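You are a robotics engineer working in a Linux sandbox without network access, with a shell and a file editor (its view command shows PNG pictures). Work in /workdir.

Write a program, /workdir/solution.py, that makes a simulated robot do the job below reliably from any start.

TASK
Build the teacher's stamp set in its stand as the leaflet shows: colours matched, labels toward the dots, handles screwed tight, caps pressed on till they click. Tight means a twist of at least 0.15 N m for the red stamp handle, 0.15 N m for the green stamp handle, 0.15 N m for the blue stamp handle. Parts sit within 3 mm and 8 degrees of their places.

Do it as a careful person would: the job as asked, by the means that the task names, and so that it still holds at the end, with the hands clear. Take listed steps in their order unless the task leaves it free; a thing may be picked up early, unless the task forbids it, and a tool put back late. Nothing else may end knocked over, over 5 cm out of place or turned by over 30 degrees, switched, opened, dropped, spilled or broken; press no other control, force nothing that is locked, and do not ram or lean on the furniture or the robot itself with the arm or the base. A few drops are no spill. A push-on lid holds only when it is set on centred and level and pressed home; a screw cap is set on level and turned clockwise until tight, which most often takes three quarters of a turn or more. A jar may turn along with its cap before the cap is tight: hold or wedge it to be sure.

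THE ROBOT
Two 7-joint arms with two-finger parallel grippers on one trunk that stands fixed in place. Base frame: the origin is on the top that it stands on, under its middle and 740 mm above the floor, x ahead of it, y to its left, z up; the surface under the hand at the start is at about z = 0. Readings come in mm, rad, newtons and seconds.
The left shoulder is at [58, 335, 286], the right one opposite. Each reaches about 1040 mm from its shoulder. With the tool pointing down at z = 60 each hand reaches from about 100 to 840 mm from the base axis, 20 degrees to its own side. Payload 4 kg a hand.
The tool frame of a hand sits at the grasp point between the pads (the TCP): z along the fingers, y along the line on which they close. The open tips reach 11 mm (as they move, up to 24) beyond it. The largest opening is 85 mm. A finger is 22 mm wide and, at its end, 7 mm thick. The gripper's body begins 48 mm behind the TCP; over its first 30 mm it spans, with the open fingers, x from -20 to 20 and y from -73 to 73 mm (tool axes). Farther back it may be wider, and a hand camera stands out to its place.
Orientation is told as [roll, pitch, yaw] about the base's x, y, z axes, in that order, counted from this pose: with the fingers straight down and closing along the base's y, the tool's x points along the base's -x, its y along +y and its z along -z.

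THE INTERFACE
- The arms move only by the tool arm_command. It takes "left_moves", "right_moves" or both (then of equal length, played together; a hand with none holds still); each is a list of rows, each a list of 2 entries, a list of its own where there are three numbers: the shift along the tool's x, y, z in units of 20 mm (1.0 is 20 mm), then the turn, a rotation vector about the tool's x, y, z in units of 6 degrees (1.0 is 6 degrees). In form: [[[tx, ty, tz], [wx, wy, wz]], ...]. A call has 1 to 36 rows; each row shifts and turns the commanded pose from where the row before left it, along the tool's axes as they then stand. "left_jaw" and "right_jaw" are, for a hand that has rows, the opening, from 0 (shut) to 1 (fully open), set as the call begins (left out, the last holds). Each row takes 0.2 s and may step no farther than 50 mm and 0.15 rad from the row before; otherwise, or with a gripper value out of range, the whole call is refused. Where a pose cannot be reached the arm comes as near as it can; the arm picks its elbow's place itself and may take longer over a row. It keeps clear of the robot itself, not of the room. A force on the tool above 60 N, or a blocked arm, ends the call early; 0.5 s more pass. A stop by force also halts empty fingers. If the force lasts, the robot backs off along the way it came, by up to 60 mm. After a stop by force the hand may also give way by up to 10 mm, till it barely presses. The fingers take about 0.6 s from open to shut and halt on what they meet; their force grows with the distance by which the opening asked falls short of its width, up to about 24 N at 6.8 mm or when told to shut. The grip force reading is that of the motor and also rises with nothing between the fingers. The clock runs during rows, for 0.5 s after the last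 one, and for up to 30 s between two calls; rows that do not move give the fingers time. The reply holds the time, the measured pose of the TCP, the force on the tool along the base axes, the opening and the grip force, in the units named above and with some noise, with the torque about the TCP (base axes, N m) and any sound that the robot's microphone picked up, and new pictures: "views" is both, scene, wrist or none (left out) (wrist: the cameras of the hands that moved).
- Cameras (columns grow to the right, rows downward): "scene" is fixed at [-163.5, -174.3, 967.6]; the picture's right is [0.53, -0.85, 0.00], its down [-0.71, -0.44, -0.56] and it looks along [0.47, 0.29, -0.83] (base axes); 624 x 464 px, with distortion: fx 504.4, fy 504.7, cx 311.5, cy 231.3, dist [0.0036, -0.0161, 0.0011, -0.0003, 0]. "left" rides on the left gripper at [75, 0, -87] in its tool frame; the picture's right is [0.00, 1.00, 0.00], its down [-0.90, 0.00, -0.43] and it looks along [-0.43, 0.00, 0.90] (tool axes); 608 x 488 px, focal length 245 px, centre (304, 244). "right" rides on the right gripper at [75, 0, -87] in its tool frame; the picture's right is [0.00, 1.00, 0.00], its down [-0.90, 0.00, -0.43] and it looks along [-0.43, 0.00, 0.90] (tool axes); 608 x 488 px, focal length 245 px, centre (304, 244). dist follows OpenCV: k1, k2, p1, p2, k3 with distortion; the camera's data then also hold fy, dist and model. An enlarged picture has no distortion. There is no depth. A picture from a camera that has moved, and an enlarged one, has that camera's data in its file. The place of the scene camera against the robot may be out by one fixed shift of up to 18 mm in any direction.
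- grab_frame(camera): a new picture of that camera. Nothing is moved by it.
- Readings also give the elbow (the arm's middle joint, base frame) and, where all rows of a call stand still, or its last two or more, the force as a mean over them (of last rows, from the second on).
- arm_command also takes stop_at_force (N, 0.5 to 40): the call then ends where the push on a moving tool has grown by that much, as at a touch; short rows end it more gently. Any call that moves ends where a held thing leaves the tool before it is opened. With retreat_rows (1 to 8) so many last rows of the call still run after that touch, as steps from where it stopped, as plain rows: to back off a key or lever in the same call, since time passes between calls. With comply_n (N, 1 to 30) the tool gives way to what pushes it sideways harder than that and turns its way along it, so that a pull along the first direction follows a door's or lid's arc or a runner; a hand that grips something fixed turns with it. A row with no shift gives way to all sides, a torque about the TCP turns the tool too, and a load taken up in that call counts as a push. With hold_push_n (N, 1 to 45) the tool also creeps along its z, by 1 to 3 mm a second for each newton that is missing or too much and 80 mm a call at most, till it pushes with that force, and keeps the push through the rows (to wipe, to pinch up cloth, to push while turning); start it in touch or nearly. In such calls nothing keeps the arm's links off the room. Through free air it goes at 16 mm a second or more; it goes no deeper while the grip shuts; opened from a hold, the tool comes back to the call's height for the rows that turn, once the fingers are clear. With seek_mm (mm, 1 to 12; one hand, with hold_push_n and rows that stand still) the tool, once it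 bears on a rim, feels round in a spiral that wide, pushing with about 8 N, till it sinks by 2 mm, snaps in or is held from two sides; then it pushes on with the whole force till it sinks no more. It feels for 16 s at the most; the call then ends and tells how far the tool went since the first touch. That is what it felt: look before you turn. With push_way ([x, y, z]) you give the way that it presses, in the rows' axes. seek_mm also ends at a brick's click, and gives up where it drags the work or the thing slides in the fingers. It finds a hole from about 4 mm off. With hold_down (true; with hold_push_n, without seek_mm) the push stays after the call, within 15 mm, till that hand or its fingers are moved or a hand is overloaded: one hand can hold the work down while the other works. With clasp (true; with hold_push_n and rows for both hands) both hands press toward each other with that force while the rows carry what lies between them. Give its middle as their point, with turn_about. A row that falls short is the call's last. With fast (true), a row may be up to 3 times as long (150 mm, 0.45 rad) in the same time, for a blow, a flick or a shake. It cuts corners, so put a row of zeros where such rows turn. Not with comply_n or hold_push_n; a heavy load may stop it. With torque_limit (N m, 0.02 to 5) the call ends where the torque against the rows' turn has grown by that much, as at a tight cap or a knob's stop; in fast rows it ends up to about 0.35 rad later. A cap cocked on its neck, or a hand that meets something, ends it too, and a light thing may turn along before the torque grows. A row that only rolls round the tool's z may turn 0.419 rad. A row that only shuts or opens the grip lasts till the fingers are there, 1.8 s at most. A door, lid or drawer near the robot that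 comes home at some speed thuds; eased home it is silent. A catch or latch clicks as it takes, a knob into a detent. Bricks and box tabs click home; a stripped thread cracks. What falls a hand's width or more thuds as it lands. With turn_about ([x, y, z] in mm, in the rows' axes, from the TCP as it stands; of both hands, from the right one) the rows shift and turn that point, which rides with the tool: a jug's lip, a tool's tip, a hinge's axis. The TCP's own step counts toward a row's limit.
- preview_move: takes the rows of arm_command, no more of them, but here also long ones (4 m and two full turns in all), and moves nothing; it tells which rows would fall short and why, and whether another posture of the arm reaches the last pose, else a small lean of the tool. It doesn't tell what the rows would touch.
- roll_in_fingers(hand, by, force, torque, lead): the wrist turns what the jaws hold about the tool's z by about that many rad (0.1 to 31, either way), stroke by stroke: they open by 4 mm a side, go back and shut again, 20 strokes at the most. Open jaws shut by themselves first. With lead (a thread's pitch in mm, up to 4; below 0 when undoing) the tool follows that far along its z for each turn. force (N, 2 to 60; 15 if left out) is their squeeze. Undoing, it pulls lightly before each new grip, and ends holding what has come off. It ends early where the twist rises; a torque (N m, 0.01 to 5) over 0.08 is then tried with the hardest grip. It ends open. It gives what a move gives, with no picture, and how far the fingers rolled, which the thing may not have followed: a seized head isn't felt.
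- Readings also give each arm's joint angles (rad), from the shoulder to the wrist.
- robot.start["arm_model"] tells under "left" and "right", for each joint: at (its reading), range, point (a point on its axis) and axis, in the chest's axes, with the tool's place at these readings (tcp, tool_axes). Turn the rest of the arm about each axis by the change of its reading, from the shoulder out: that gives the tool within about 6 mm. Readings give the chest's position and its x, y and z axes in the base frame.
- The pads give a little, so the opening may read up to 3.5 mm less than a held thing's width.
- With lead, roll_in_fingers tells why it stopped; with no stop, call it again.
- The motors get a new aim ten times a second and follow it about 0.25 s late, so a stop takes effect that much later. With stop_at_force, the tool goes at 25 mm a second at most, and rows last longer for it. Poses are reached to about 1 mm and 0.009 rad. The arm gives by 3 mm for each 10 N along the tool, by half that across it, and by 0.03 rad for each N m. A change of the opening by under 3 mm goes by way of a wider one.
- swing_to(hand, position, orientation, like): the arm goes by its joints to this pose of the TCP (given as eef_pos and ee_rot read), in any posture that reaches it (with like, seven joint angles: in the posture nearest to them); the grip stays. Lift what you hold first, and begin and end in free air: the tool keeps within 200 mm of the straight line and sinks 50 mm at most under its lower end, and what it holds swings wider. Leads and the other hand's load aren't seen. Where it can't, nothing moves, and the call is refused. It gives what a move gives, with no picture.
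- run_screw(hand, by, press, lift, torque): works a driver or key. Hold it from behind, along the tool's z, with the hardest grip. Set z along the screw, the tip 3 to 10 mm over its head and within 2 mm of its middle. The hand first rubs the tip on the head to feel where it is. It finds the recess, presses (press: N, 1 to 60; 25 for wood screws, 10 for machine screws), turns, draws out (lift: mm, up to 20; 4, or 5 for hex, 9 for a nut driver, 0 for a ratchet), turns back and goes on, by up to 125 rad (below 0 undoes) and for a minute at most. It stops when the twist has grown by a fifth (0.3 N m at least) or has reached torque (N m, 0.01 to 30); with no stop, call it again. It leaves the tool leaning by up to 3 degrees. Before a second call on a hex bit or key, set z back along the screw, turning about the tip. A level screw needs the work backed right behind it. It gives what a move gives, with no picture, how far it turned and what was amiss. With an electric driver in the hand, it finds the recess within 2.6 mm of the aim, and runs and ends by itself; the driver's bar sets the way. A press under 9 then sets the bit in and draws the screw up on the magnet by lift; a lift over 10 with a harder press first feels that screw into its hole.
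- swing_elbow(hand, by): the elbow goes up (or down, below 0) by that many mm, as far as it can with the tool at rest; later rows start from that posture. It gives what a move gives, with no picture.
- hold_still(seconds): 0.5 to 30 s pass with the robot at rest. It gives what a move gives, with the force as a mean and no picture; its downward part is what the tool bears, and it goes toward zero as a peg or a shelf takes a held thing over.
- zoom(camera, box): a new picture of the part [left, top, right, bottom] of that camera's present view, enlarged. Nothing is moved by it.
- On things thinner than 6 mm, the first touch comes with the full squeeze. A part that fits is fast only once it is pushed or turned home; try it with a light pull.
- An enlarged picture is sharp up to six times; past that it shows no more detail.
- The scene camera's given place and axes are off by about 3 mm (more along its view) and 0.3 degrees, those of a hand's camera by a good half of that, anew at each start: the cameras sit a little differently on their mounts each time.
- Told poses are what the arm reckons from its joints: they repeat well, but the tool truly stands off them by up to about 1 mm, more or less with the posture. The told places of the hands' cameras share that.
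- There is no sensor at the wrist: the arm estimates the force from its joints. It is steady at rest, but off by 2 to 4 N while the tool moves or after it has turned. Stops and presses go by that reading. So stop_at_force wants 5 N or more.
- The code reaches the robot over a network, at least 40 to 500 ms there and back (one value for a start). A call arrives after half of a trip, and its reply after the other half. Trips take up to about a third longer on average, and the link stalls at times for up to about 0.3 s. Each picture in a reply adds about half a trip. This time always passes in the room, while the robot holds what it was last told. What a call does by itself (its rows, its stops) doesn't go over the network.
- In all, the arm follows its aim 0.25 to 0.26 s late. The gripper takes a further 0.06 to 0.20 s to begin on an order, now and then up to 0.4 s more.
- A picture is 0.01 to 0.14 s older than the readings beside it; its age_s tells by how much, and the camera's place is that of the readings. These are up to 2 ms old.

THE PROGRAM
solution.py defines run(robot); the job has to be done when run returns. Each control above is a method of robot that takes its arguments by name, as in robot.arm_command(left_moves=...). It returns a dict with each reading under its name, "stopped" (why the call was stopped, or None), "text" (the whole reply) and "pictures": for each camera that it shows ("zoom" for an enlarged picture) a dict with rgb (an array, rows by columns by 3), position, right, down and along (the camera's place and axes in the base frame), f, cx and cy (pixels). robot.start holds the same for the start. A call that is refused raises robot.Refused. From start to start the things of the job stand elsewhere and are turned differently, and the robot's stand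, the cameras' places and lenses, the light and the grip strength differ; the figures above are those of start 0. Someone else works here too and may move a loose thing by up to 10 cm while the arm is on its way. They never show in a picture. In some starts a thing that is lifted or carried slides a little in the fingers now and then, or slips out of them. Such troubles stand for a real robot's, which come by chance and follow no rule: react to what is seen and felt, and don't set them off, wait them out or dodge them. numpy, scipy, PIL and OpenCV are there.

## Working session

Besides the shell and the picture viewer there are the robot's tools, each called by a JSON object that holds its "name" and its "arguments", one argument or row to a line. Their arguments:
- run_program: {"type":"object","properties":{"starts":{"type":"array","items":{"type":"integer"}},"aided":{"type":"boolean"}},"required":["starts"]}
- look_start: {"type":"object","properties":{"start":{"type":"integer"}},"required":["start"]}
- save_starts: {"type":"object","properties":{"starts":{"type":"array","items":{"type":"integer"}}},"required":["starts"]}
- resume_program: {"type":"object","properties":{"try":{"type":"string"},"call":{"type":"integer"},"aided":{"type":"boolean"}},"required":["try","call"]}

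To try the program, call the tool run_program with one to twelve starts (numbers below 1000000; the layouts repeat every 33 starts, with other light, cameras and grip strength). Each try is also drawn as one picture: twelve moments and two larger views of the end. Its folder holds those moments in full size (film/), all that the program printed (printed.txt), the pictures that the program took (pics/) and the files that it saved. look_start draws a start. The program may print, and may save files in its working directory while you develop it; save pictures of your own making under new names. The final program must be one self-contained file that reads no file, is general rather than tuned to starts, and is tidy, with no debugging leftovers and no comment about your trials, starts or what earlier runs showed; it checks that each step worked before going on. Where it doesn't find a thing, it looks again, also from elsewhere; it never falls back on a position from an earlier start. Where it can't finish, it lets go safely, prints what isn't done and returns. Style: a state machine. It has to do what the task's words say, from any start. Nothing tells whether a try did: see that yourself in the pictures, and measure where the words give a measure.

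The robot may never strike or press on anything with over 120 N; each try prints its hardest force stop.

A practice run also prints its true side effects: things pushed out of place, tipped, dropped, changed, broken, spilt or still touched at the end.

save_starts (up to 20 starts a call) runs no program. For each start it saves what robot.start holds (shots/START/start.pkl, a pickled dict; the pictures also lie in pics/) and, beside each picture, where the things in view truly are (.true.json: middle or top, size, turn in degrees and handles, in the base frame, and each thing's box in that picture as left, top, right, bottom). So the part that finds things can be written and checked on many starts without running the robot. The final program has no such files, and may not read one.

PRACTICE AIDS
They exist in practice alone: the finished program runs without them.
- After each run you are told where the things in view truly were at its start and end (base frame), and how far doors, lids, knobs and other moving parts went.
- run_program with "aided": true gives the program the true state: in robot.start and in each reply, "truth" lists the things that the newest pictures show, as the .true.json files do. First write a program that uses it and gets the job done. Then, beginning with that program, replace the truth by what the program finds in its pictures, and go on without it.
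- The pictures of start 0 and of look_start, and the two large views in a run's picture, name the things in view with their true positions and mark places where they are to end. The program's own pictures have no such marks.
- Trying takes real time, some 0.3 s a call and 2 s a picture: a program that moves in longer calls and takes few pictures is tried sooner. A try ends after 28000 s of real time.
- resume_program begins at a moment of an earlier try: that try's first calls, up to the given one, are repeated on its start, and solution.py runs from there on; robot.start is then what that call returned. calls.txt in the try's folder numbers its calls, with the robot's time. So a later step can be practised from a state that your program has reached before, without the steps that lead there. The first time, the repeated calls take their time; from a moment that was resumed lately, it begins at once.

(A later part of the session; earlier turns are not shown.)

```bash
cd /workdir && sed -n 1090,1620p main.py
```

```text
        self.balls = balls(apply(self.frame, np.vstack([sheet, rear])), 3.0)

    def extent(self, points, table):
        """The ends of a whole sheet that takes in most of the points on its plane, and stands on the least table."""
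        along, table = apply(inverse(self.frame), points)[:, 0], apply(inverse(self.frame), table)
        bare, middles = table[np.abs(table[:, 1] - 50.0) < 30.0, 0], np.arange(-200.0, 200.0)[:, None]
        within, over = (np.abs(spots - middles) < self.LENGTH / 2 for spots in (along, bare))
        along = np.sort(along[within[(within.sum(axis=1) - 0.5 * over.sum(axis=1)).argmax()]])
        low, high = along[2] - 4.0, along[-3] + 4.0
        return min(low, high - self.LENGTH), max(high, low + self.LENGTH)

    def covers(self, point):
        if self.frame is None:
            return False
        along, back, height = apply(inverse(self.frame), point)
        return self.ends[0] < along < self.ends[1] and (self.slope - 0.25) * height - 4.0 < back < 200.0

    def is_near(self, point):
        return np.linalg.norm(self.balls[:, :3] - point, axis=1).min(initial=np.inf) < 110.0

    def stroke(self, point):
        """The stops and the direction of a finger tip that pushes the end near a point in by its edge, then back."""
        along = apply(inverse(self.frame), point)[0]
        end = min(self.ends, key=lambda end: abs(end - along))
        inward, way = np.sign(np.mean(self.ends) - end), unit([0.0, 0.84, -1.0])
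        stops = [(-22, -45, 0), (-22, 18, 0), (11, 18, 0), (0, -25, 0), (60, -25, 0), (60, -25, 80), (60, -25, 0)]
        tips = [[end + inward * aside, 80.0 * self.slope + back, 80.0] + depth * way for aside, depth, back in stops]
        return apply(self.frame, tips), self.frame[:3, :3] @ way


@dataclass(eq=False)
class Hint:
    """A low patch of colour that may be a part."""
    colour: str
    point: np.ndarray
    areas: list = field(default_factory=list)
    kind: Kind = None
    visits: int = 0


@dataclass(eq=False)
class Sighting:
    """A part that close pictures show, with the share of its edges that they bear out."""
    part: Part
    pose: np.ndarray
    share: float
    hint: Hint


class World:
    """The table, the obstacles, the stand with what is in it, and hints to the loose parts."""

    def __init__(self):
        self.stand = None
        self.placed = []
        self.edges = np.zeros((0, 3))
        self.leaflet = Leaflet(self.edges, self.edges)
        self.seen = np.zeros(MAP.shape[:2], bool)
        self.table = np.zeros(MAP.shape[:2], bool)
        self.inland = np.zeros(MAP.shape[:2])
        self.hints = []
        self.signs = {colour: [colour] for colour in POCKETS}  # the masks that show the parts of each colour

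    def add_station(self, views):
        """Takes in three whole pictures from one station."""
        for view in views:
            self.seen |= ~view.lookup(view.fingers, view.project(MAP), True)
            self.table |= view.lookup(view.masks["table"] & ~view.fingers, view.project(MAP), False)
        self.measure_table()
        pixels, points = edge_points(views, HIGHEST)
        self.edges = np.vstack([self.edges, thinned(points[points[:, 2] > 4.0], 6.0, 3)])
        self.leaflet = Leaflet(self.edges, MAP[self.table])
        self.add_hints(views[0], pixels, points[:, 2])

    def measure_table(self):
        """Works out how far each spot lies inside the table's rim."""
        pieces = patches(ndimage.binary_opening(self.table, iterations=2), 1, 2)
        top = np.zeros(self.table.shape, np.uint8)
        if pieces:
            cv2.fillConvexPoly(top, cv2.convexHull(np.argwhere(max(pieces, key=np.sum))[:, ::-1].astype(np.int32)), 1)
        self.inland = MAP_CELL * (ndimage.distance_transform_edt(top) - ndimage.distance_transform_edt(1 - top))

    def inside_rim(self, point):
        cell = np.clip(np.round((point[:2] - MAP[0, 0, :2]) / MAP_CELL).astype(int), 0, np.array(MAP.shape[:2]) - 1)
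        return self.inland[tuple(cell)] - np.linalg.norm((point - MAP[tuple(cell)])[:2])

    def is_table(self, point, radius):
        """Whether most of a disc was seen to be table."""
        disc = np.linalg.norm(MAP[..., :2] - point[:2], axis=-1) < radius
        return self.table[disc].sum() > max(0.6 * self.seen[disc].sum(), 0.2 * disc.sum())

    def add_hints(self, view, pixels=np.zeros((0, 2), int), heights=np.zeros(0)):
        """Notes the coloured patches of a picture; the heights of some pixels may be known."""
        hidden = view.fingers | view.drawn([solid for colour in POCKETS for solid in self.built(colour)], 4)
        if not len(heights) and self.leaflet.frame is not None:
            hidden |= view.drawn([self.leaflet.balls[:, :3]])
        for colour, signs in self.signs.items():
            for patch in (patch for sign in signs for patch in patches(view.masks["faint " + sign] & ~hidden, 6, 4)):
                known = heights[cv2.dilate(patch.astype(np.uint8), np.ones((5, 5)))[pixels[:, 1], pixels[:, 0]] > 0]
                height = np.median(known) if len(known) > 5 else 12.0
                pixel = np.argwhere(patch).mean(axis=0)[::-1]
                point, ray = view.on_level(pixel, height), view.rays(pixel)
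                area = patch.sum() * (np.linalg.norm(point - view.pose[:3, 3]) / view.f) ** 2 / np.linalg.norm(ray) ** 3
                if -12.0 < height < 115.0 and 20.0 < area < 6000.0:
                    self.hint_at(colour, point).areas.append(area)

    def hint_at(self, colour, point):
        for hint in self.hints:
            if hint.colour == colour and np.linalg.norm((hint.point - point)[:2]) < 22.0:
                return hint
        self.hints.append(Hint(colour, point))
        return self.hints[-1]

    def may_be_loose(self, colour, point):
        """False for a patch that is a drawing on the leaflet, a dot, a part in its place, or off the table."""
        spots = [(*DOTS[colour], STAND_TOP)] if colour in DOTS else []
        spots += [(*POCKETS[colour][0], part.kind.seat + part.kind.middle[2])
                  for part in self.placed if part.colour == colour]
        local = apply(inverse(self.stand), point)
        return (all(np.linalg.norm(local - spot) > 12.0 for spot in spots)
                and not self.leaflet.covers(point) and self.inside_rim(point) > -30.0)

    def sightings(self, views, colour, sign, up, halved):
        """Yields the loose parts of a colour that one mask of close pictures shows, and notes them at their hints."""
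        for point, outlines in matched_patches(views, sign, self.built(colour), halved):
            whole, on_stand = np.mean([outline.free for outline in outlines]) > 0.6, self.on_stand(point, 0.0)
            if self.may_be_loose(colour, point) and (whole or not on_stand):
                hint = self.hint_at(colour, point)
                if whole:
                    part, T, share = identify(point, outlines, sign, up)
                    afloat = apply(T, part.kind.points)[:, 2].min() > 30.0 and not on_stand
                    if share > (0.75 if afloat or halved else 0.58):
                        hint.kind, hint.point = part.kind, apply(T, part.kind.middle)
                        yield Sighting(part, T, share, hint)

    def best_sighting(self, views, part, up):
        for halved, sign in itertools.product((False, True), self.signs[part.colour]):
            found = [each for each in self.sightings(views, part.colour, sign, up, halved) if each.part == part]
            if found:
                return max(found, key=lambda sighting: sighting.share)
        return None

    def best_hint(self, part):
        """The hint at which a part is likeliest to be, or None."""
        def doubt(hint):
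            if hint.kind:
                return 1.2 * hint.visits + (-1.0 if hint.kind is part.kind else 4.0)
            size = abs(np.log(max(hint.areas) / part.kind.area)) if hint.areas else 0.8
            return 1.2 * hint.visits + size + 0.8 / max(len(hint.areas), 1)

        hints = [hint for hint in self.hints if hint.colour == part.colour and doubt(hint) < 3.9
                 and (hint.kind or self.may_be_loose(hint.colour, hint.point))]
        return min(hints, key=doubt, default=None)

    def take(self, part, point):
        """Forgets a part that was lifted from a point."""
        self.hints.remove(self.hint_at(part.colour, point))
        size = np.linalg.norm(np.ptp(part.kind.points, axis=0))
        self.edges = self.edges[np.linalg.norm(self.edges - point, axis=1) > size / 2]

    def expect(self, part, point):
        """Notes where a part was let go. The ink pad may now lie on its label and show only its dark box."""
        self.hints.append(Hint(part.colour, point, kind=part.kind))
        if part.kind is PAD:
            self.signs[part.colour] = [part.colour, "dark"]

    def on_stand(self, points, margin):
        return (np.abs(apply(inverse(self.stand), points)[..., :2]) < STAND_HALF + margin).all(axis=-1)

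    def placed_solids(self, stand):
        return [apply(part.place(stand), solid) for part in self.placed for solid in part.kind.solids]

    def built(self, colour):
        """The solids of one colour that belong to the stand: its dot, and the parts in their places."""
        if self.stand is None:
            return []
        dots = [apply(self.stand, rings((STAND_TOP, DOT_RADIUS)) + (*DOTS[colour], 0.0))] if colour in DOTS else []
        return dots + [apply(part.place(self.stand), solid)
                       for part in self.placed if part.colour == colour for solid in part.kind.solids]

    def obstacles(self):
        """Everything tall, and the stand with the parts in it."""
        found = [self.leaflet.balls]
        tall = self.edges[self.edges[:, 2] > TALL]
        if self.stand is not None:
            tall = tall[~self.on_stand(tall, 5.0) | (tall[:, 2] > 130.0)]
            top = lattice((*-STAND_HALF, STAND_TOP), (*STAND_HALF, STAND_TOP), 8.0)
            found.append(balls(apply(self.stand, top), 0.0))
            for part in self.placed:
                for solid in part.kind.solids:
                    skin = solid if len(solid) > 8 else lattice(solid.min(axis=0), solid.max(axis=0), 9.0)
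                    found.append(balls(apply(part.place(self.stand), skin), 0.5))
        return np.vstack(found + [balls(tall, 3.0)])


# ---------------------------------------------------------------------------------------------------- planning

CRUISE = 72.0
FREE_AIR = 430.0
BACK_OFF = 45.0
MOST_LEAN = np.radians(56.0)
TWISTS = np.linspace(-2.1, 2.1, 9)
BOWS = [(0, 0, 0), (0, 0, 70), (0, 0, 150), (-110, 0, 0), (0, 110, 0), (0, -110, 0), (110, 0, 0), (0, 0, 250),
        (-110, 0, 150), (0, 110, 150), (0, -110, 150), (110, 0, 150), (0, -200, 80), (0, 200, 80), (0, 0, 330)]


def cheapest(options, extra_cost):
    """Yields costs and options from the cheapest on; the extra cost of an option is worked out only where needed."""
    heap = [(cost, n, False, option) for n, (cost, option) in enumerate(options) if np.isfinite(cost)]
    heapq.heapify(heap)
    while heap:
        cost, n, complete, option = heapq.heappop(heap)
        if complete:
            yield cost, option
        elif np.isfinite(more := extra_cost(option)):
            heapq.heappush(heap, (cost + more, n, True, option))


def hand_boxes(opening, load=None, slack=0.0, backward=0.0):
    """The room that a hand needs, also while it opens by some slack and backs off; load is points in the tool frame."""
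    boxes = np.array(finger_boxes(opening + slack) + BODY_BOXES, float)
    boxes[:, 1, 2] += np.where(boxes[:, 1, 2] > -30.0, tip_reach(opening) - tip_reach(opening + slack), 0.0)
    boxes[0, 0, 1], boxes[4, 1, 1] = opening / 2, -opening / 2
    boxes[boxes[:, 1, 2] < 0.0] += [[-4.0], [4.0]]
    boxes[:, 0, 2] -= backward
    return boxes if load is None else np.vstack([boxes, [[load.min(axis=0), load.max(axis=0)]]])


def lowest(T, boxes):
    return T[2, 3] + np.minimum(boxes[:, 0] * T[2, :3], boxes[:, 1] * T[2, :3]).sum(axis=1).min()


def gap_to_line(obstacles, start, end):
    offsets, line = obstacles[:, :3] - start, end - start
    share = np.clip(offsets @ line / (line @ line), 0.0, 1.0)
    return (np.linalg.norm(offsets - share[:, None] * line, axis=1) - obstacles[:, 3]).min(initial=1000.0)


def forearm_room(wrist, elbow, obstacles):
    return gap_to_line(obstacles[obstacles[:, 2] > 50.0], wrist, elbow) - LINK_RADIUS - 4.0


def room(arm, T, boxes, obstacles):
    """The least gap between obstacles and a hand with its wrist and forearm, the elbow being raised."""
    local = apply(inverse(T), obstacles[:, :3])
    reach = obstacles[:, 3:] + 30.0
    near = ((local > boxes[:, 0].min(axis=0) - reach) & (local < boxes[:, 1].max(axis=0) + reach)).all(axis=1)
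    out = np.maximum(boxes[:, 0] - local[near, None], local[near, None] - boxes[:, 1])
    gaps = np.linalg.norm(np.maximum(out, 0.0), axis=2) + np.minimum(out.max(axis=2), 0.0) - obstacles[near, 3:]
    wrist = arm.wrist_of(T)
    return min([gaps.min(initial=30.0)] + [forearm_room(wrist, end, obstacles)
                                           for end in (T[:3, 3] - 170.0 * T[:3, 2], arm.elbow_of(T))])


def crowding(free, least, ample):
    """The cost of a gap."""
    return np.inf if free < least else 1.5 * max(0.0, ample - free) / ample


class Planner:
    """Chooses ways, viewpoints, grasps and places that the arms reach and that keep clear of everything."""

    def __init__(self, world, arms):
        self.world, self.arms = world, arms
        self.rests = {}
        self.chance = np.random.default_rng(1)

    def other(self, arm):
        return self.arms[1 - self.arms.index(arm)]

    def own_body(self, arm, as_it_stands=False):
        """The robot itself as an obstacle for an arm, with the other arm at rest or as it stands."""
        other = self.other(arm)
        T = other.pose if as_it_stands else self.rests[other]
        wrist, elbow = other.wrist_of(T), other.elbow_of(T)
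        limbs = [rod(other.shoulder, elbow, 62.0), rod(elbow, wrist, 60.0), rod(wrist, T[:3, 3], 60.0),
                 balls(apply(T, [(75, 0, -110), (0, 45, -50), (0, -45, -50)]), 50.0)]
        columns = [rod(each.shoulder * [1, 1, 0], each.shoulder + 10.0 * UP, LINK_RADIUS + 5.0) for each in self.arms]
        return np.vstack([MAST] + limbs + columns)

    def surroundings(self, arm, as_it_stands=False):
        return np.vstack([self.world.obstacles(), self.own_body(arm, as_it_stands)])

    def over_table(self, arm, T):
        """Whether the table goes on beyond a station, so that no wall is near."""
        outward = (T[1, 3] - arm.shoulder[1]) * arm.inward < 0.0
        return self.world.is_table(T[:3, 3] + ([0.0, -140.0 * arm.inward, 0.0] if outward else [140.0, 0.0, 0.0]), 90.0)

    def awkwardness(self, arm, T):
        """The cost of reaching out over the table's rim, where a wall may be, or close by the mast."""
        inside, wrist = self.world.inside_rim, arm.wrist_of(T)
        overhang = max(0.0, 60.0 - inside(wrist), 20.0 - inside(apply(T, arm.camera.mount[:3, 3])))
        return overhang / 30.0 + max(0.0, 70.0 - forearm_room(wrist, arm.elbow_of(T), MAST)) / 35.0

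    def choose_rests(self):
        for arm in self.arms:
            stations = [arm.station(np.radians(bearing), 390.0, 380.0, -np.pi / 2) for bearing in (-45, -25, -5, 10)]
            self.rests[arm] = next((T for T in stations if self.over_table(arm, T)), stations[-1])

    def lifted(self, T, boxes):
        """A pose raised above all loose things, and near the stand above the parts in it."""
        world, floor = self.world, CRUISE
        if world.placed and world.on_stand(T[:3, 3], 130.0):
            floor = max(part.kind.seat + part.kind.points[:, 2].max() for part in world.placed) + 12.0
        return shifted(T, UP * max(0.0, max(floor, CRUISE) - lowest(T, boxes)))

    def bowed(self, arm, goal, bow, boxes):
        start = self.lifted(arm.aim, boxes)
        return [start] + [self.lifted(T, boxes) for T in arm.sweep(start, goal, np.array(bow, float))[:-1]] + [goal]

    def route(self, arm, goal, load=None, onward=()):
        """A clear way to a goal from which the arm can go on through some poses, or None."""
        boxes, obstacles = hand_boxes(arm.opening, load), self.surroundings(arm, as_it_stands=True)
        least = min([14.0] + [room(arm, T, boxes, obstacles) - 3.0 for T in (self.lifted(arm.aim, boxes), goal)])
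        paths = (self.bowed(arm, goal, bow, boxes) for bow in BOWS)
        clear = (path for path in paths if all(room(arm, T, boxes, obstacles) >= least for T in path))
        return next((path for path in itertools.islice(clear, 3) if arm.in_reach(path + list(onward))), None)

    def escape(self, arm, load):
        """The roomiest way that an arm can take up into the free air, with any lean and twist; or None."""
        boxes, things, body = hand_boxes(arm.opening, load), self.world.obstacles(), self.own_body(arm, True)
        options = []
        for bow in 10 * BOWS:
            bearing, radius, twist, lean = self.chance.uniform((0.0, 330.0, -2.0, 0.0), (0.8, 520.0, 2.0, 0.9))
            path = self.bowed(arm, arm.station(bearing, radius, FREE_AIR, twist, lean), bow, boxes)
            gaps = np.array([[room(arm, T, boxes, obstacles) for obstacles in (things, body)] for T in path])
            if gaps[:, 0].min() >= min(4.0, gaps[0, 0] - 3.0):
                options.append((np.square(np.maximum(20.0 - gaps, 0.0)).sum() + len(path), path))
        options.sort(key=lambda option: option[0])
        return next((path for _, path in options[:60] if arm.in_reach(path)), None)

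    def steady_steps(self, arm, path):
        """For how many poses of a path the elbow stays high, clear of things, and off the walls beside the table."""
        obstacles = self.surroundings(arm, as_it_stands=True)
        for count, (T, elbow) in enumerate(zip(path, arm.chain.elbows(arm.joints, path))):
            walled = (arm.shoulder[1] - elbow[1]) * arm.inward > 20.0 and self.world.inside_rim(elbow) < 40.0
            risky = walled or forearm_room(arm.wrist_of(T), elbow, obstacles) < 40.0
            if np.linalg.norm(elbow - arm.elbow_of(T)) > (45.0 if risky else 150.0):
                return count
        return len(path)

    def viewpoints(self, point, arms, slant, whim, wish=lambda arm, T: 0.0):
        """Arms and poses that show a point, at a slant (a tangent) from the tool's axis toward the fingers."""
        boxes, obstacles = hand_boxes(FULL_OPENING), {arm: self.surroundings(arm) for arm in arms}
        leans = [np.zeros(3)] + [size * np.array([np.cos(a), np.sin(a), 0.0])
                                 for size in (0.3, 0.6, 0.85) for a in np.arange(8) * np.pi / 4]
        options = []
        for arm, distance, lean, twist in itertools.product(arms, (230.0, 310.0, 410.0), leans, TWISTS):
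            cost = distance / 130.0 + 2.5 * np.linalg.norm(lean) + 0.1 * abs(twist) + self.chance.uniform(0.0, whim)
            options.append((cost + 0.15 * abs(twist - arm.present_twist()), (arm, distance, lean, twist)))

        def placed(arm, distance, lean, twist):
            T = arm.joined(point + (distance - 87.0) * turn(lean) @ UP, lean, twist)
            offset = arm.camera.mount[:3, 3] + distance * np.array([-slant, 0.0, 1.0])
            return pose(point - T[:3, :3] @ offset, T[:3, :3])

        def extra_cost(option):
            arm, T = option[0], placed(*option)
            cost = wish(arm, T) + self.awkwardness(arm, T) + sum(arm.strain(corner) for corner in triangle(T)) / 3
            if not np.isfinite(cost) or self.lifted(T, boxes)[2, 3] > T[2, 3]:
                return np.inf
            eye = apply(T, arm.camera.mount[:3, 3])
            sight = gap_to_line(obstacles[arm], eye, point + 70.0 * unit(eye - point))
            free = min(room(arm, corner, boxes, obstacles[arm]) for corner in triangle(T))
            return cost + crowding(free, 10.0, 25.0) + crowding(sight, 15.0, 45.0)

        return ((option[0], placed(*option)) for _, option in cheapest(options, extra_cost))

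    def fitting(self, arm, part, frame, width):
        """The cost and the pose in which an arm best sets a part into its place; frame is the tool in the part."""
        boxes, obstacles = hand_boxes(width, slack=8.0), self.surroundings(arm)
        obstacles = obstacles[obstacles[:, 2] > STAND_TOP + 10.0]
        options = []
        for k in range(part.kind.turns):
            goal = part.place(self.world.stand) @ pose(rotation=yawed(2 * np.pi * k / part.kind.turns))
            T = goal @ frame
            cost = arm.strain(T) + arm.strain(shifted(T, 100.0 * UP)) + 0.1 * abs(arm.split(T)[1])
            options.append((cost + self.awkwardness(arm, T), goal))
        return next(cheapest(options, lambda goal: crowding(room(arm, goal @ frame, boxes, obstacles), 0.0, 8.0)),
                    (np.inf, None))

    def nudges(self, point):
        """Arms, and ways for their shut fingers, that push the end of the leaflet away from a point."""
        tips, way = self.world.leaflet.stroke(point)
        options = []
        for arm, twist in itertools.product(self.arms, TWISTS):
            rotation = arm.joined(tips[0], swing(-UP, way), twist)[:3, :3]
            path = [backed(pose(tip, rotation), tip_reach(0.0)) for tip in tips]
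            free = min(room(arm, T, hand_boxes(0.0), self.surroundings(arm)) for T in (path[0], path[-1]))
            cost = max(arm.strain(T) + self.awkwardness(arm, T) for T in path) + crowding(free, 8.0, 18.0)
            options.append((cost, (arm, path)))
        return [option for _, option in cheapest(options, lambda _: 0.0)]

    def spots(self, arm, part, grip):
        """Poses on the bare table for a held part, those first from which it is best taken again."""
        world, kind = self.world, part.kind
        free = world.table & ~world.on_stand(MAP, 10.0)
        for hint in world.hints:
            free &= np.linalg.norm(MAP[..., :2] - hint.point[:2], axis=-1) > 30.0
        radii = ndimage.distance_transform_edt(ndimage.binary_closing(free))[::3, ::3] * MAP_CELL
        place, tool_up = part.place(world.stand)[:3, 3], -grip[2, :3]
        side = unit(tool_up * [1, 1, 0]) if kind.round else np.sign(tool_up) * np.eye(3)[np.abs(tool_up[:2]).argmax()]
        ups = [UP] if tool_up[2] > np.cos(MOST_LEAN + 0.1) else [side]
        options = []
        for spot, radius in zip(MAP[::3, ::3][radii > 35.0], radii[radii > 35.0]):
            cost = (max(0.0, 70.0 - radius) / 30.0 + max(0.0, 200.0 - spot[0]) / 80.0
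                    + np.linalg.norm(spot - place) / 300.0
                    + min([3.0] + [each.strain_above(spot) + each.strain_above(place) for each in self.arms]))
            for up, yaw in itertools.product(ups, np.arange(12) * np.pi / 6):
                options.append((cost + self.chance.uniform(0.0, 2.0), (spot, yawed(yaw) @ turn(swing(up, UP)))))
        clutter = world.edges[world.edges[:, 2] > 6.0]
        grasping, boxes = Grasping(self, part, clutter), hand_boxes(arm.opening, slack=12.0, backward=BACK_OFF)

        def placed(spot, rotation):
            return pose(spot - (rotation @ kind.middle) * [1, 1, 0] - UP * (kind.points @ rotation[2]).min(), rotation)

        def extra_cost(option):
            T = placed(*option) @ inverse(grip)
            cost = arm.strain(T) + arm.strain(shifted(T, 90.0 * UP)) + 0.2 * gap(T, arm.pose)[1]
            if np.isfinite(cost):
                cost += self.awkwardness(arm, T) + crowding(room(arm, T, boxes, grasping.obstacles[arm]), 3.0, 15.0)
            return cost

        rated = []
        for cost, option in itertools.islice(cheapest(options, extra_cost), 60):
            next_cost, _ = next(grasping.grasps(placed(*option), arm, 0.0, coarse=True), (20.0, None))
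            rated.append((0.5 * cost + next_cost, placed(*option)))
        return [P for _, P in sorted(rated, key=lambda result: result[0])]


@dataclass(eq=False)
class Grasp:
    arm: Arm
    frame: np.ndarray  # the tool's pose in the part's frame
    width: float
    slack: float       # how much wider the fingers open
    azimuth: float
    pitch: float


class Grasping:
    """Rates the ways to take a part from among some clutter."""

    def __init__(self, planner, part, clutter):
        self.planner, self.part = planner, part
        self.things = np.vstack([planner.world.obstacles(), balls(clutter, 0.0)])
        self.obstacles = {arm: np.vstack([self.things, planner.own_body(arm)]) for arm in planner.arms}
        self.fittings = {}

    def grasp(self, arm, azimuth, pitch, shy, aside, slack=7.0):
        kind = self.part.kind
        azimuth = azimuth if kind.round else np.pi / 2 * round(azimuth / (np.pi / 2))
        return Grasp(arm, kind.held_at(azimuth, pitch, shy, aside), kind.width(azimuth), slack, azimuth, pitch)

    def options(self, P, active, whim, coarse):
        kind, planner = self.part.kind, self.planner
        azimuths = np.arange(4) * np.pi / 2
        if kind.round:
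            azimuths = np.arctan2(P[2, 1], P[2, 0]) + (azimuths if coarse else np.arange(24) * np.pi / 12)
        shies = (0.0, 2.0) if kind is DIE else (0.0, 2.0, 4.0)
        manners = [(shies[-1], 0.0, 14.0)] if coarse else list(itertools.product(shies, (0.0, -6.0, 6.0), (14.0, 7.0)))
        for azimuth, pitch in itertools.product(azimuths, np.radians(np.arange(-135, 136, 15))):
            rotation = (P @ kind.held_at(azimuth, pitch))[:3, :3]
            lean = np.arccos(np.clip(-rotation[2, 2], -1.0, 1.0))
            if lean < MOST_LEAN and abs(rotation[2, 1]) < 0.6:
                regrasps = np.ceil(abs(pitch) / (2 * MOST_LEAN) + 0.5) if abs(pitch) > 0.01 else 0.0
                cost = 1.5 * lean + 2.0 * abs(rotation[2, 1]) + 4.0 * regrasps + (abs(pitch) if regrasps == 1 else 0.0)
                for arm, (shy, aside, slack) in itertools.product(planner.arms, manners):
                    extra = 0.25 * shy + 0.15 * abs(aside) + 0.4 * (slack < 10.0) + 0.3 * (arm is not active)
                    yield (cost + extra + planner.chance.uniform(0.0, whim),
                           self.grasp(arm, azimuth, pitch, shy, aside, slack))

    def ground(self, P):
        """The height of what the part lies on."""
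        return max(0.0, apply(P, self.part.kind.points)[:, 2].min()) if abs(np.sin(2 * tilt_of(P))) < 0.2 else 0.0

    def approach(self, P, grasp):
        """The tool's pose at a grasp, and the one above it from which it comes."""
        T = P @ grasp.frame
        return T, self.planner.lifted(backed(T, BACK_OFF), hand_boxes(grasp.width, slack=grasp.slack))

    def free(self, P, grasp, obstacles):
        return min(room(grasp.arm, T, hand_boxes(grasp.width, slack=grasp.slack, backward=backward), obstacles)
                   for T, backward in zip(self.approach(P, grasp), (BACK_OFF, 0.0)))

    def extra_cost(self, P, grasp):
        planner, kind, arm = self.planner, self.part.kind, grasp.arm
        T, high = self.approach(P, grasp)
        cost = arm.strain(T) + arm.strain(high)
        if not np.isfinite(cost) or lowest(T, hand_boxes(grasp.width, slack=grasp.slack)) < self.ground(P) + 1.5:
            return np.inf
        free = self.free(P, grasp, self.obstacles[arm])
        cost += crowding(free, -4.0, 9.0) + (free < 0.5) * (9.0 - 2.0 * free) + planner.awkwardness(arm, T)
        if np.isfinite(cost) and abs(grasp.pitch) < 0.01:
            key = arm, 0.0 if kind.round else grasp.azimuth
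            if key not in self.fittings:
                self.fittings[key] = planner.fitting(arm, self.part, grasp.frame, grasp.width)[0]
            cost += min(self.fittings[key], 4.0)
        return cost

    def grasps(self, P, active, whim, coarse=False):
        """Costs and grasps of the part at a pose, the best first: those that set it in at once before the others."""
        given = set()
        for cost, grasp in cheapest(self.options(P, active, whim, coarse), lambda grasp: self.extra_cost(P, grasp)):
            if (grasp.arm, grasp.azimuth, grasp.pitch) not in given:
                given.add((grasp.arm, grasp.azimuth, grasp.pitch))
                yield cost, grasp

    def snug_grasp(self, P, arm):
        """The cost and the grasp, of any lean and turn, that best fits into a tight spot."""
        planner, ground = self.planner, self.ground(P)
        body, margin = planner.own_body(arm), planner.chance.uniform(-2.0, 6.0)

        def cost(x):
            grasp = self.grasp(arm, *x)
            T, high = self.approach(P, grasp)
            faults = [np.cos(MOST_LEAN + 0.08) + T[2, 2], abs(T[2, 1]) - 0.35,
                      min(arm.strain(T) + arm.strain(high), 5.1) - 5.0,
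                      0.05 * (ground + 1.5 - lowest(T, hand_boxes(grasp.width, slack=grasp.slack)))]
            if max(faults) > 0.0:
                return 200.0 + np.maximum(faults, 0.0).sum()
            tightness = [6.0 - self.free(P, grasp, self.things), margin - self.free(P, grasp, body)]
            return (np.maximum(tightness, 0.0) @ [0.6, 2.0] + np.abs(x[2:]) @ [0.2, 0.1]
                    + 0.5 * arm.strain(T) + planner.awkwardness(arm, T))

        bounds = [(-4.0, 4.0), (-2.6, 2.6), (0.0, min(self.part.kind.bite - 1.0, 5.0)), (-7.0, 7.0)]
        best = differential_evolution(cost, bounds, strategy="rand1bin", maxiter=60, popsize=16, mutation=(0.3, 0.8),
                                      recombination=0.9, tol=0.0, seed=planner.chance, polish=False)
        return best.fun, self.grasp(arm, *best.x)

    def choices(self, P, active, failed):
```

```bash
cd /workdir && sed -n 1620,1930p main.py
```

```text
    def choices(self, P, active, failed):
        """The grasps to try in turn, after so many picks have failed."""
        if failed % 4 < 3:
            yield from (grasp for _, grasp in itertools.islice(self.grasps(P, active, 0.8 * failed), 16))
        for cost, grasp in sorted((self.snug_grasp(P, arm) for arm in self.planner.arms), key=lambda result: result[0]):
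            if cost < 20.0 and self.free(P, grasp, self.things) > -2.0:
                yield grasp


def triangle(T):
    """Three poses around one, for stereo."""
    return [T @ pose(offset) for offset in ((-36.0, 0.0, 0.0), (22.0, -34.0, 0.0), (22.0, 34.0, 0.0))]


# ----------------------------------------------------------------------------------------------------- the job

STEPS = [Part(colour, kind) for kind in (DIE, MOUNT, HANDLE, CAP) for colour in ("blue", "green", "red")]
STEPS.append(Part("purple", PAD))
STATIONS = [(10, 380.0, 1), (55, 380.0, -1)]  # bearing in degrees, radius, and looking outward (1) or inward (-1)
FAR_STATIONS = [(10, 590.0, -1), (-35, 380.0, -1)]
SURVEY_HEIGHT = 345.0
HOVERS = [(-35.0, 75.0), (-50.0, 110.0), (0.0, 95.0), (25.0, 150.0)]  # beside and above a place
TOUCH = 7.0          # N
TIGHT = 0.3          # N m; twice what is asked for, since the wrist's reading is rough
PECKS = [np.zeros(3)] + [yawed(k * np.pi / 3) @ [1.9, 0.0, 0.0] for k in (0, 3, 1, 4, 2, 5)]
RUB = [np.array([x * (-1.0) ** y, y, 0.0]) for y in range(-2, 3) for x in (-2, 2)] + [np.zeros(3)]
LEAST_THREAD = 12.0  # rad; a handle that sticks sooner sits askew
MOST_SURVEYS = 3     # for each part
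MOST_RESEATS = 4
MOST_ATTEMPTS = 20


class Job:
    """The state machine. Each state is a method that gives the next state, or None at the end."""

    def __init__(self, robot):
        self.robot = robot
        self.arms = [Arm(robot, "right"), Arm(robot, "left")]
        self.world = World()
        self.planner = Planner(self.world, self.arms)
        self.arm = None      # the arm at work
        self.part = None     # the part at hand
        self.lying = None    # its pose where it was found
        self.unread = False  # whether it is a mount whose label has yet to be found
        self.up = UP         # the way that its top pointed when it was last let go
        self.clutter = None  # points of the things around it
        self.grip = None     # its pose in the tool frame while it is held
        self.goal = None     # the pose that it is to take in the stand
        self.fastened = []   # the handles that went tight and the caps that clicked
        self.barred = 0      # how often in a row no way was found
        self.doubts = []
        self.tries = Counter()

    def run(self):
        state = self.survey
        while state:
            try:
                state = state()
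            except (self.robot.Refused, LookupError, ValueError, cv2.error) as fault:
                self.doubts.append(f"the step '{state.__name__}' broke off ({fault})")
                state = self.report if state == self.finish else self.finish

    # Moves and looks that the states share

    def count(self, what):
        """Counts a try at something for the part at hand. Gives how many went before."""
        self.tries[self.part, what] += 1
        return self.tries[self.part, what] - 1

    def load(self):
        return None if self.grip is None else apply(self.grip, self.part.kind.points)

    def held(self):
        return self.arm.pose @ self.grip

    def follow(self, path, onward=()):
        """Goes along a way, if there is one, and raises the elbow where it would sag. True if the hand got there."""
        arm = self.arm
        while path:
            steady = max(self.planner.steady_steps(arm, path + list(onward)), 2)
            if not arm.move(path[:steady], still=1):
                return False
            if steady < len(path) + len(onward):
                arm.raise_elbow()
            path = path[steady:]
        return path is not None

    def travel(self, goal, onward=()):
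        """Goes by a clear way to a pose from which some more can be reached. A cornered arm starts again from rest."""
        path = self.planner.route(self.arm, goal, self.load(), onward)
        self.barred = 0 if path else self.barred + 1
        if self.barred == (1 if self.arm.wound > 1.2 else 4):
            self.rest()
            path = self.planner.route(self.arm, goal, self.load(), onward)
        return self.follow(path, onward)

    def rest(self):
        """Takes the arm to rest in its usual posture; where no plain way leads there, through the free air above."""
        arm, planner, goal = self.arm, self.planner, self.planner.rests[self.arm]
        for _ in range(3):
            free = self.follow(planner.route(arm, goal, self.load())) or self.follow(planner.escape(arm, self.load()))
            if free and arm.wound > 1.0:
                arm.unwind(goal)
            if gap(arm.pose, goal)[0] < 10.0:
                break

    def use(self, arm):
        """Sends the other arm to rest before an arm begins."""
        if self.arm not in (None, arm):
            self.rest()
        self.arm = arm

    def withdraw(self, rise=0.0):
        """Up by some mm, back along the fingers, and up out of everything; where the mast bars that, away from it."""
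        arm = self.arm
        outward, boxes, paths = unit(arm.aim[:3, 3] * [1, 1, 0]), hand_boxes(arm.opening, self.load()), []
        for up, out in ((rise, 0.0), (0.0, 0.0), (0.0, 25.0), (0.0, 70.0)):
            low = shifted(backed(arm.aim, BACK_OFF), up * UP + out * outward)
            paths.append([shifted(arm.aim, up * UP), low, self.planner.lifted(low, boxes)])
        arm.move(next((path for path in paths if arm.in_reach(path)), paths[1]), still=1)

    def let_go(self):
        self.arm.set_fingers(min(self.arm.opening + 10.0, FULL_OPENING))
        self.grip = None
        self.withdraw()

    def visit(self, point, slant, whim, wish=lambda arm, T: 0.0, onward=lambda T: [T]):
        """Goes where an empty hand sees a point. Gives the poses that it can go on through, or None."""
        def cost(arm, T):
            return 0.6 * (arm is not self.arm) + wish(arm, T)

        for arm, T in itertools.islice(self.planner.viewpoints(point, self.arms, slant, whim, cost), 8):
            self.use(arm)
            if self.travel(onward(T)[0], onward(T)[1:]):
                arm.set_fingers(FULL_OPENING)
                return onward(T)
        return None

    def stereo(self, poses, at=None, reach=0.0):
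        views = [self.arm.look(at, reach)]
        for T in poses[1:]:
            self.arm.move([T], still=1)
            views.append(self.arm.look(at, reach))
        return views

    def covers(self, view, stand):
        """What hides the stand: the parts in it and the one in the hand."""
        held = [] if self.grip is None else [apply(view.tool, 1.1 * self.load())]
        return self.world.placed_solids(stand) + held

    def seek_stand(self, views, middle, reach):
        """Seeks the stand within a reach of a point. False if no turn of it fits clearly best."""
        guesses = guess_stands(views, middle, reach)
        results = [fit_stand(views, guess, self.covers, (9.0, 6.0, 4.0)) for guess in guesses]
        (stand, best), (_, second) = sorted(results, key=lambda result: -result[1])[:2]
        if best > max(0.5, second + 0.08):
            self.world.stand = stand
        return best > max(0.5, second + 0.08)

    def track_stand(self, view):
        """Measures the stand closely, and seeks it nearby if it was moved. False if it isn't found."""
        world = self.world
        for least in (0.85, 0.7):
            stand, share = fit_stand([view], world.stand, self.covers, (7.0, 4.0, 2.0, 1.5), give=1.5)
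            if share > least:
                world.stand = stand
                return True
            if not self.seek_stand([view], world.stand[:2, 3], 170.0):
                break
        return False

    def measure_grip(self):
        """Measures how the part lies between the fingers. False if the picture doesn't show it clearly."""
        view = self.arm.look(apply(self.held(), self.part.kind.middle), 44.0)
        T, share = trace_held(view, self.part, view.tool @ self.grip)
        if share > 0.55:
            self.grip = inverse(view.tool) @ T
        return share > 0.55

    def sits_straight(self):
        """Whether the part is so held that nearly upright fingers can set it in."""
        kind = self.part.kind
        tips = lowest(inverse(self.grip), np.array(finger_boxes(self.arm.opening))) - (kind.waist - kind.bite)
        return self.grip[2, 2] < -np.cos(0.14) and abs(apply(self.grip, kind.waist * UP)[0]) < 9.0 and tips > -1.8

    def lost(self):
        """Whether the part has left the fingers; if so, it is to be sought below them."""
        arm = self.arm
        if arm.opening > np.ptp(self.load()[:, 1]) - 7.0:
            return False
        self.world.expect(self.part, arm.pose[:3, 3] * [1, 1, 0] + 12.0 * UP)
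        self.grip = None
        self.withdraw()
        return True

    def lower(self, T, depth):
        """Lowers the held part to just above a pose of the tool, then feels on down by some mm at most."""
        arm = self.arm
        if arm.move([T], stop_at_force=TOUCH):
            aside = (T[:3, 3] - arm.pose[:3, 3]) * [1, 1, 0]
            path = [shifted(arm.aim, aside - down * UP) for down in (2.0, depth)]
            arm.move(path, step=min(depth / 14.0, 3.0), stop_at_force=TOUCH)

    def look_at_label(self, part, T, whim):
        """Looks at a long side of a mount at a pose. Gives the side of its label, or 0."""
        middle = apply(T, MOUNT.middle)

        def frontal(arm, tool):
            return 12.0 * max(0.0, 0.4 - abs(unit(apply(tool, arm.camera.mount[:3, 3]) - middle) @ T[:3, 1]))

        if not self.visit(middle, 0.5, whim, frontal):
            return 0
        view = self.arm.look(middle, 45.0)
        T, share = retrace(view, part, T)
        return label_side(view, part, T) if share > 0.5 else 0

    def seen_in_place(self, part):
        """Whether pictures from where the hand is, or from elsewhere, show a part in its place."""
        world, kind = self.world, part.kind
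        for look in range(4):
            middle = apply(part.place(world.stand), kind.middle)
            near = np.linalg.norm((self.arm.pose[:3, 3] - middle)[:2]) < 40.0 and not look
            if near or self.visit(middle, 0.3, 1.5 * look):
                self.arm.set_fingers(FULL_OPENING)
                if self.track_stand(self.arm.look()):
                    place = part.place(world.stand)
                    view = self.arm.look(apply(place, kind.middle), 48.0)
                    T, share = trace([view], part, place, [1.5, 1.5, 0.2, 1e-5, 1e-5, 0.05], (3.0, 1.5, 0.8),
                                     sunk=max(0.0, STAND_TOP - kind.seat))
                    distance, angle = gap(T, place)
                    if share > 0.5 and distance < 2.5 and (kind.round or angle < 0.12):
                        return True
        return False

    # States

    def survey(self):
        """Looks over the whole table for the stand, the obstacles and the parts."""
        world, planner = self.world, self.planner
        before = self.tries["survey"]
        self.tries["survey"] += 1
        if self.count("survey") == MOST_SURVEYS:
            return self.finish
        world.hints = [hint for hint in world.hints if hint.kind and not hint.visits]
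        if not before:
            for arm in self.arms:
                arm.move([shifted(arm.aim, UP * max(0.0, SURVEY_HEIGHT - arm.aim[2, 3]))])
                planner.rests[arm] = arm.station(np.radians(10), 380.0, SURVEY_HEIGHT, 0.0)
            for self.arm in self.arms:
                self.rest()
        views, twist = [], (np.pi / 2, -np.pi / 2, 0.0, 0.8)[before % 4]
        for arm in self.arms[::-1]:
            for bearing, radius, way in STATIONS + FAR_STATIONS:
                T = arm.station(np.radians(bearing), radius, SURVEY_HEIGHT, way * twist)
                if (bearing, radius, way) in STATIONS or planner.over_table(arm, T):
                    self.use(arm)
                    if self.travel(triangle(T)[0], triangle(T)[1:]):
                        arm.set_fingers(FULL_OPENING)
                        station = self.stereo(triangle(T))
                        arm.camera.tables += [table_colour(view.rgb) for view in station]
                        world.add_station(station)
                        views.append(station[0])
        planner.choose_rests()
        for self.arm in self.arms:
            self.rest()
        if not views or not self.seek_stand(views, (400.0, 0.0), 560.0):
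            return self.survey
        return self.find if self.part else self.calibrate

    def calibrate(self):
        """Rolls each hand above the stand, to learn where its camera truly sits."""
        world = self.world
        for arm in self.arms[::-1]:
            self.use(arm)
            views, obstacles = [], self.planner.surroundings(arm)
            for twist, height in ((-2.0, 230.0), (-0.7, 170.0), (0.7, 230.0), (2.0, 170.0)):
                poses = [arm.joined(world.stand[:3, 3] + (height + more) * UP, np.zeros(3), arm.inward * twist)
                         for more in (0, 60, 120)]
                clear = [T for T in poses
                         if np.isfinite(arm.strain(T)) and room(arm, T, hand_boxes(FULL_OPENING), obstacles) > 15.0]
                if clear and self.travel(clear[0]):
                    views.append(arm.look())
            if len(views) >= 3:
                widths = (9.0, 6.0, 4.0, 3.0, 2.0, 1.5)
                stand, share = fit_stand(views, world.stand, self.covers, widths, camera=arm.camera)
                if share > 0.65:
                    world.stand = stand
                else:
                    arm.camera.fix = np.eye(4)
        return self.next_part

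    def next_part(self):
        left = [part for part in STEPS if part not in self.world.placed]
        self.part, self.up = left[0] if left else None, UP
        return self.find if left else self.inspect

    def find(self):
        """Looks closely at the likeliest place of the part, and measures it and what lies around it."""
        world, part = self.world, self.part
        hint = world.best_hint(part)
        if hint is None:
            return self.survey
        hint.visits += 1
        if self.arm.wound > 1.6:
            self.rest()
        place = part.place(world.stand)[:3, 3]

        def handiness(arm, _):
            return (min(arm.strain_above(hint.point), 2.0) + 0.5 * min(arm.strain_above(place), 2.0)
                    + np.linalg.norm(hint.point - arm.shoulder) / 400.0)
```

```bash
cd /workdir && sed -n 1930,2214p main.py
```

```text
        slant = 0.25 if part.kind is HANDLE else 0.1
        poses = self.visit(hint.point, slant, 1.5 * (hint.visits - 1), handiness, triangle)
        if poses is None:
            return self.find
        views = self.stereo(poses, hint.point, 100.0)
        best = world.best_sighting(views, part, self.up)
        if best is None:
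            hint.kind = None if hint.kind is part.kind else hint.kind
            world.add_hints(self.arm.look())
            return self.find
        if best.share < 0.7 and self.count("faint") % 3 < 2:
            return self.find
        best.hint.visits = 0
        self.lying = settled(views, part, best.pose, best.share)
        pixels, points = edge_points(views, 135.0)
        own = views[0].drawn([apply(self.lying, solid) for solid in part.kind.solids], 7)
        self.clutter = thinned(points[~own[pixels[:, 1], pixels[:, 0]] & (points[:, 2] > 2.5)], 3.0, 6)
        if self.count("pick") == MOST_ATTEMPTS:
            return self.finish
        self.unread = part.kind is MOUNT
        return self.read_label if self.unread and tilt_of(self.lying) < 0.8 else self.pick

    def read_label(self):
        """Puts the label on the -y side of the mount's frame, as in the stand's; an unread mount is moved first."""
        side = self.look_at_label(self.part, self.lying, 1.5 * self.tries[self.part, "unread label"])
        if side > 0:
            self.lying = self.lying @ pose(rotation=yawed(np.pi))
        self.unread = not side
        return self.pick if side or self.count("unread label") % 2 else self.find

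    def pick(self):
        """Takes the part up."""
        part, middle = self.part, apply(self.lying, self.part.kind.middle)
        grasping = Grasping(self.planner, part, self.clutter)
        for grasp in grasping.choices(self.lying, self.arm, self.tries[part, "failed pick"]):
            self.use(grasp.arm)
            self.arm.set_fingers(grasp.width + grasp.slack)
            T, high = grasping.approach(self.lying, grasp)
            if self.travel(high, [backed(T, BACK_OFF), T]):
                break
        else:
            barred = self.count("failed pick") and self.world.leaflet.is_near(middle)
            return self.make_room if barred and not self.tries["nudge"] else self.find
        arm = self.arm
        now, share = retrace(arm.look(middle, 50.0), part, self.lying)
        if share < 0.5:
            self.count("failed pick")
            return self.find
        T = shifted(T, (apply(now, part.kind.middle) - middle) * [1, 1, 0.5])
        arm.move([backed(T, BACK_OFF)], still=2)
        arm.move([T], stop_at_force=TOUCH)
        if gap(arm.pose, T)[0] < 3.5:
            arm.set_fingers(0.0)
            if -4.5 < arm.opening - grasp.width < 2.5:
                self.world.take(part, middle)
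                self.grip = inverse(grasp.frame)
                self.withdraw(14.0)
                return self.check_grip
            arm.set_fingers(grasp.width + grasp.slack)
        self.withdraw()
        self.count("failed pick")
        return self.find

    def make_room(self):
        """Eases the leaflet away from a part that it bars: once only, so that it stays near its place."""
        for arm, path in self.planner.nudges(self.lying[:3, 3])[:6]:
            self.use(arm)
            arm.set_fingers(0.0)
            if self.travel(path[0], path[1:]):
                self.tries["nudge"] += 1
                arm.move(path[1:], stop_at_force=2.0 * TOUCH)
                self.withdraw()
                self.rest()
                self.world.edges = self.world.edges[:0]
                return self.survey
        return self.find

    def check_grip(self):
        if self.lost():
            return self.find
        self.measure_grip()
        return self.carry if self.sits_straight() and not self.unread else self.set_down

    def set_down(self):
        """Puts the held part on the bare table, to take it again in a better way."""
        arm, part = self.arm, self.part
        for spot in self.planner.spots(arm, part, self.grip)[:24] + [self.lying]:
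            T = spot @ inverse(self.grip)
            high = self.planner.lifted(T, hand_boxes(arm.opening, self.load()))
            arrived = self.travel(high, [T, backed(T, BACK_OFF)])
            if self.lost():
                return self.find
            if arrived:
                break
        else:
            return self.finish
        self.measure_grip()
        T = spot @ inverse(self.grip)
        arm.move([pose([*T[:2, 3], arm.aim[2, 3]], T[:3, :3])])
        self.lower(shifted(T, 6.0 * UP), 16.0)
        self.world.expect(part, apply(self.held(), part.kind.middle))
        self.up = self.held()[:3, 2]
        self.let_go()
        return self.audit if self.tries.pop((part, "misfit"), 0) else self.find

    def audit(self):
        """Where a part would not go into its place, checks the loose part that it was to go on."""
        beneath = [part for part in self.world.placed if part.colour == self.part.colour]
        if not beneath or beneath[-1] in self.fastened:
            return self.find
        self.part = beneath[-1]
        self.world.placed.remove(self.part)
        return self.verify

    def carry(self):
        """Brings the part above its place, and measures the stand and the grip there."""
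        arm, part, world, planner = self.arm, self.part, self.world, self.planner
        before = self.count("carry") % 5
        _, goal = planner.fitting(arm, part, inverse(self.grip), arm.opening)
        if goal is None or before == 4:
            return self.set_down
        T, local, stand = goal @ inverse(self.grip), inverse(world.stand) @ goal, world.stand
        boxes = hand_boxes(arm.opening, self.load())
        for aside, rise in HOVERS[before:] + HOVERS[:before]:
            hover = planner.lifted(shifted(T @ pose([aside, 0.0, 0.0]), rise * UP), boxes)
            clear = room(arm, hover, boxes, planner.surroundings(arm)) > 10.0
            arrived = clear and self.travel(hover, [shifted(T, rise * UP), T])
            if self.lost():
                return self.find
            if arrived:
                break
        else:
            return self.set_down
        if not self.track_stand(arm.look()) or gap(stand, world.stand)[0] > 10.0 or not self.measure_grip():
            return self.carry
        self.goal = world.stand @ local
        return self.set_in if self.sits_straight() else self.set_down

    def set_in(self):
        """Lowers the part into its place. On a rim it feels round; a cap would drag the stamp, so it pecks instead."""
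        arm, kind = self.arm, self.part.kind
        T = shifted(self.goal @ inverse(self.grip), UP * (kind.entry + 6.0 - kind.seat))
        arm.heard = []
        arm.move([pose([*T[:2, 3], arm.aim[2, 3]], T[:3, :3])])

        def height():
            return self.held()[2, 3] - self.world.stand[2, 3]

        for offset in PECKS if kind is CAP else PECKS[:2]:
            if self.lost():
                return self.find
            self.lower(shifted(T, offset), kind.entry + 12.0 - kind.rest)
            if kind.rest - 3.0 < height() < kind.entry + 3.0:
                arm.move(still=5, hold_push_n=6.0)
            if kind is CAP and arm.heard_click():
                return self.press
            if kind.rest + 2.5 < height() < kind.entry + 3.0 and kind is not CAP:
                arm.move(still=5, hold_push_n=9.0, seek_mm=3.0)
            if kind is MOUNT and kind.rest + 2.5 < height() < kind.rest + 8.0:  # its skirt rides on the die's edge
                arm.move([shifted(arm.aim, way) for way in RUB], step=1.5, still=3, hold_push_n=6.0)
            if not kind.entry - 2.5 < height() < kind.entry + 3.0:
                break
            arm.move([shifted(arm.aim, 12.0 * UP)])
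        if self.lost():
            return self.find
        if not kind.seat - 2.5 < height() < (kind.entry - 1.5 if kind is HANDLE else kind.rest + 2.5):
            self.count("misfit")
            self.withdraw(14.0)
            return self.carry
        return self.screw if kind is HANDLE else self.press if kind is CAP else self.release

    def screw(self):
        """Turns the handle down its stud until it is tight."""
        arm = self.arm
        foot = apply(arm.pose, self.grip[:3, 3] * [1, 0, 1])
        arm.set_fingers(arm.opening + 10.0)
        self.grip = None
        height = self.world.stand[2, 3] + HANDLE.rest + HANDLE.held_at(0.0, 0.0)[2, 3]
        arm.move([arm.joined([*foot[:2], height], np.zeros(3), arm.present_twist())], still=1)
        rolled = 0.0
        for _ in range(4):
            rolled += arm.roll(24.0, force=20.0, torque=TIGHT, lead=1.0)
            if arm.stopped or rolled > 36.0:
                break
        if "twist" not in arm.stopped or rolled < LEAST_THREAD:
            return self.unscrew
        self.fastened.append(self.part)
        self.withdraw()
        return self.verify

    def unscrew(self):
        """Takes a handle that did not go tight off its stud again."""
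        arm = self.arm
        arm.roll(-24.0, force=20.0, lead=-1.0)
        arm.set_fingers(0.0)
        self.grip = inverse(HANDLE.held_at(0.0, 0.0))
        self.count("misfit")
        self.withdraw(14.0)
        return self.check_grip

    def press(self):
        """Pushes the cap on until it clicks: between the fingers, and failing that with their tips."""
        arm = self.arm
        for push in (16.0, 22.0):
            if not arm.heard_click():
                arm.move(still=6, hold_push_n=push)
        top = apply(self.held(), CAP.points[:, 2].max() * UP)
        self.let_go()
        if not arm.heard_click():
            T = arm.joined([*top[:2], self.goal[2, 3] + 12.0 + tip_reach(0.0)], np.zeros(3), arm.present_twist())
            arm.move([shifted(T, 30.0 * UP)], opening=0.0, still=4)
            self.lower(shifted(T, 8.0 * UP), 14.0)
            arm.move(still=8, hold_push_n=28.0)
            self.withdraw()
        if arm.heard_click():
            self.fastened.append(self.part)
        return self.verify

    def release(self):
        self.let_go()
        return self.verify

    def verify(self):
        """Checks in pictures that the part is in its place, and a mount's label toward its dot."""
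        world, part = self.world, self.part
        if part not in world.placed:
            world.placed.append(part)
        good = self.seen_in_place(part)
        if good and part.kind is MOUNT:
            sides = (self.look_at_label(part, part.place(world.stand), 1.5 * look) for look in range(3))
            good = next((side for side in sides if side), -1) < 0
        if not good and part in self.fastened:
            return self.reseat
        if not good:
            world.placed.remove(part)
            world.expect(part, apply(part.place(world.stand), part.kind.middle))
        return self.next_part

    def reseat(self):
        """Centres a stamp that leans in its pocket between the fingers, across or along it, and lowers it home."""
        before = self.count("reseat")
        if before >= MOST_RESEATS:
            return self.next_part
        knob = Part(self.part.colour, HANDLE).place(self.world.stand)
        poses = [knob @ HANDLE.held_at((before + more) * np.pi / 2, 0.0, 4.0) for more in (0, 2)]
        arm, T = min(itertools.product(self.arms, poses), key=lambda option: option[0].strain(option[1]))
        self.use(arm)
        arm.set_fingers(72.0)
        if self.travel(self.planner.lifted(shifted(T, 50.0 * UP), hand_boxes(72.0)), [T]):
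            if arm.move([T], stop_at_force=TOUCH):
                for opening in (58.0, 44.0, 30.0, 0.0):
                    arm.set_fingers(opening)
                self.lower(shifted(T, 4.0 * UP), 18.0)
                arm.move(still=5, hold_push_n=9.0, seek_mm=3.0)
            self.let_go()
        return self.verify

    def inspect(self):
        """Looks once more at the top of each stamp."""
        caps = [part for part in STEPS if part.kind is CAP]
        askew = [cap for cap in caps if not self.seen_in_place(cap)]
        for self.part in askew:
            if self.tries[self.part, "reseat"] < MOST_RESEATS:
                return self.reseat
        self.doubts += [f"the {cap} did not click" for cap in caps if cap not in self.fastened]
        self.doubts += [f"the {cap.colour} stamp is not seen upright in its pocket" for cap in askew]
        return self.finish

    def finish(self):
        """Sets down what is still held, and takes the hand clear."""
        if self.grip is not None:
            self.lower(self.arm.aim, 400.0)
            self.let_go()
        if self.arm:
            self.rest()
        return self.report

    def report(self):
        undone = [f"the {part} is not in its place" for part in STEPS if part not in self.world.placed] + self.doubts
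        print("Not done: " + "; ".join(undone) + "." if undone else "The stamp set is built.")


def run(robot):
    Job(robot).run()
```

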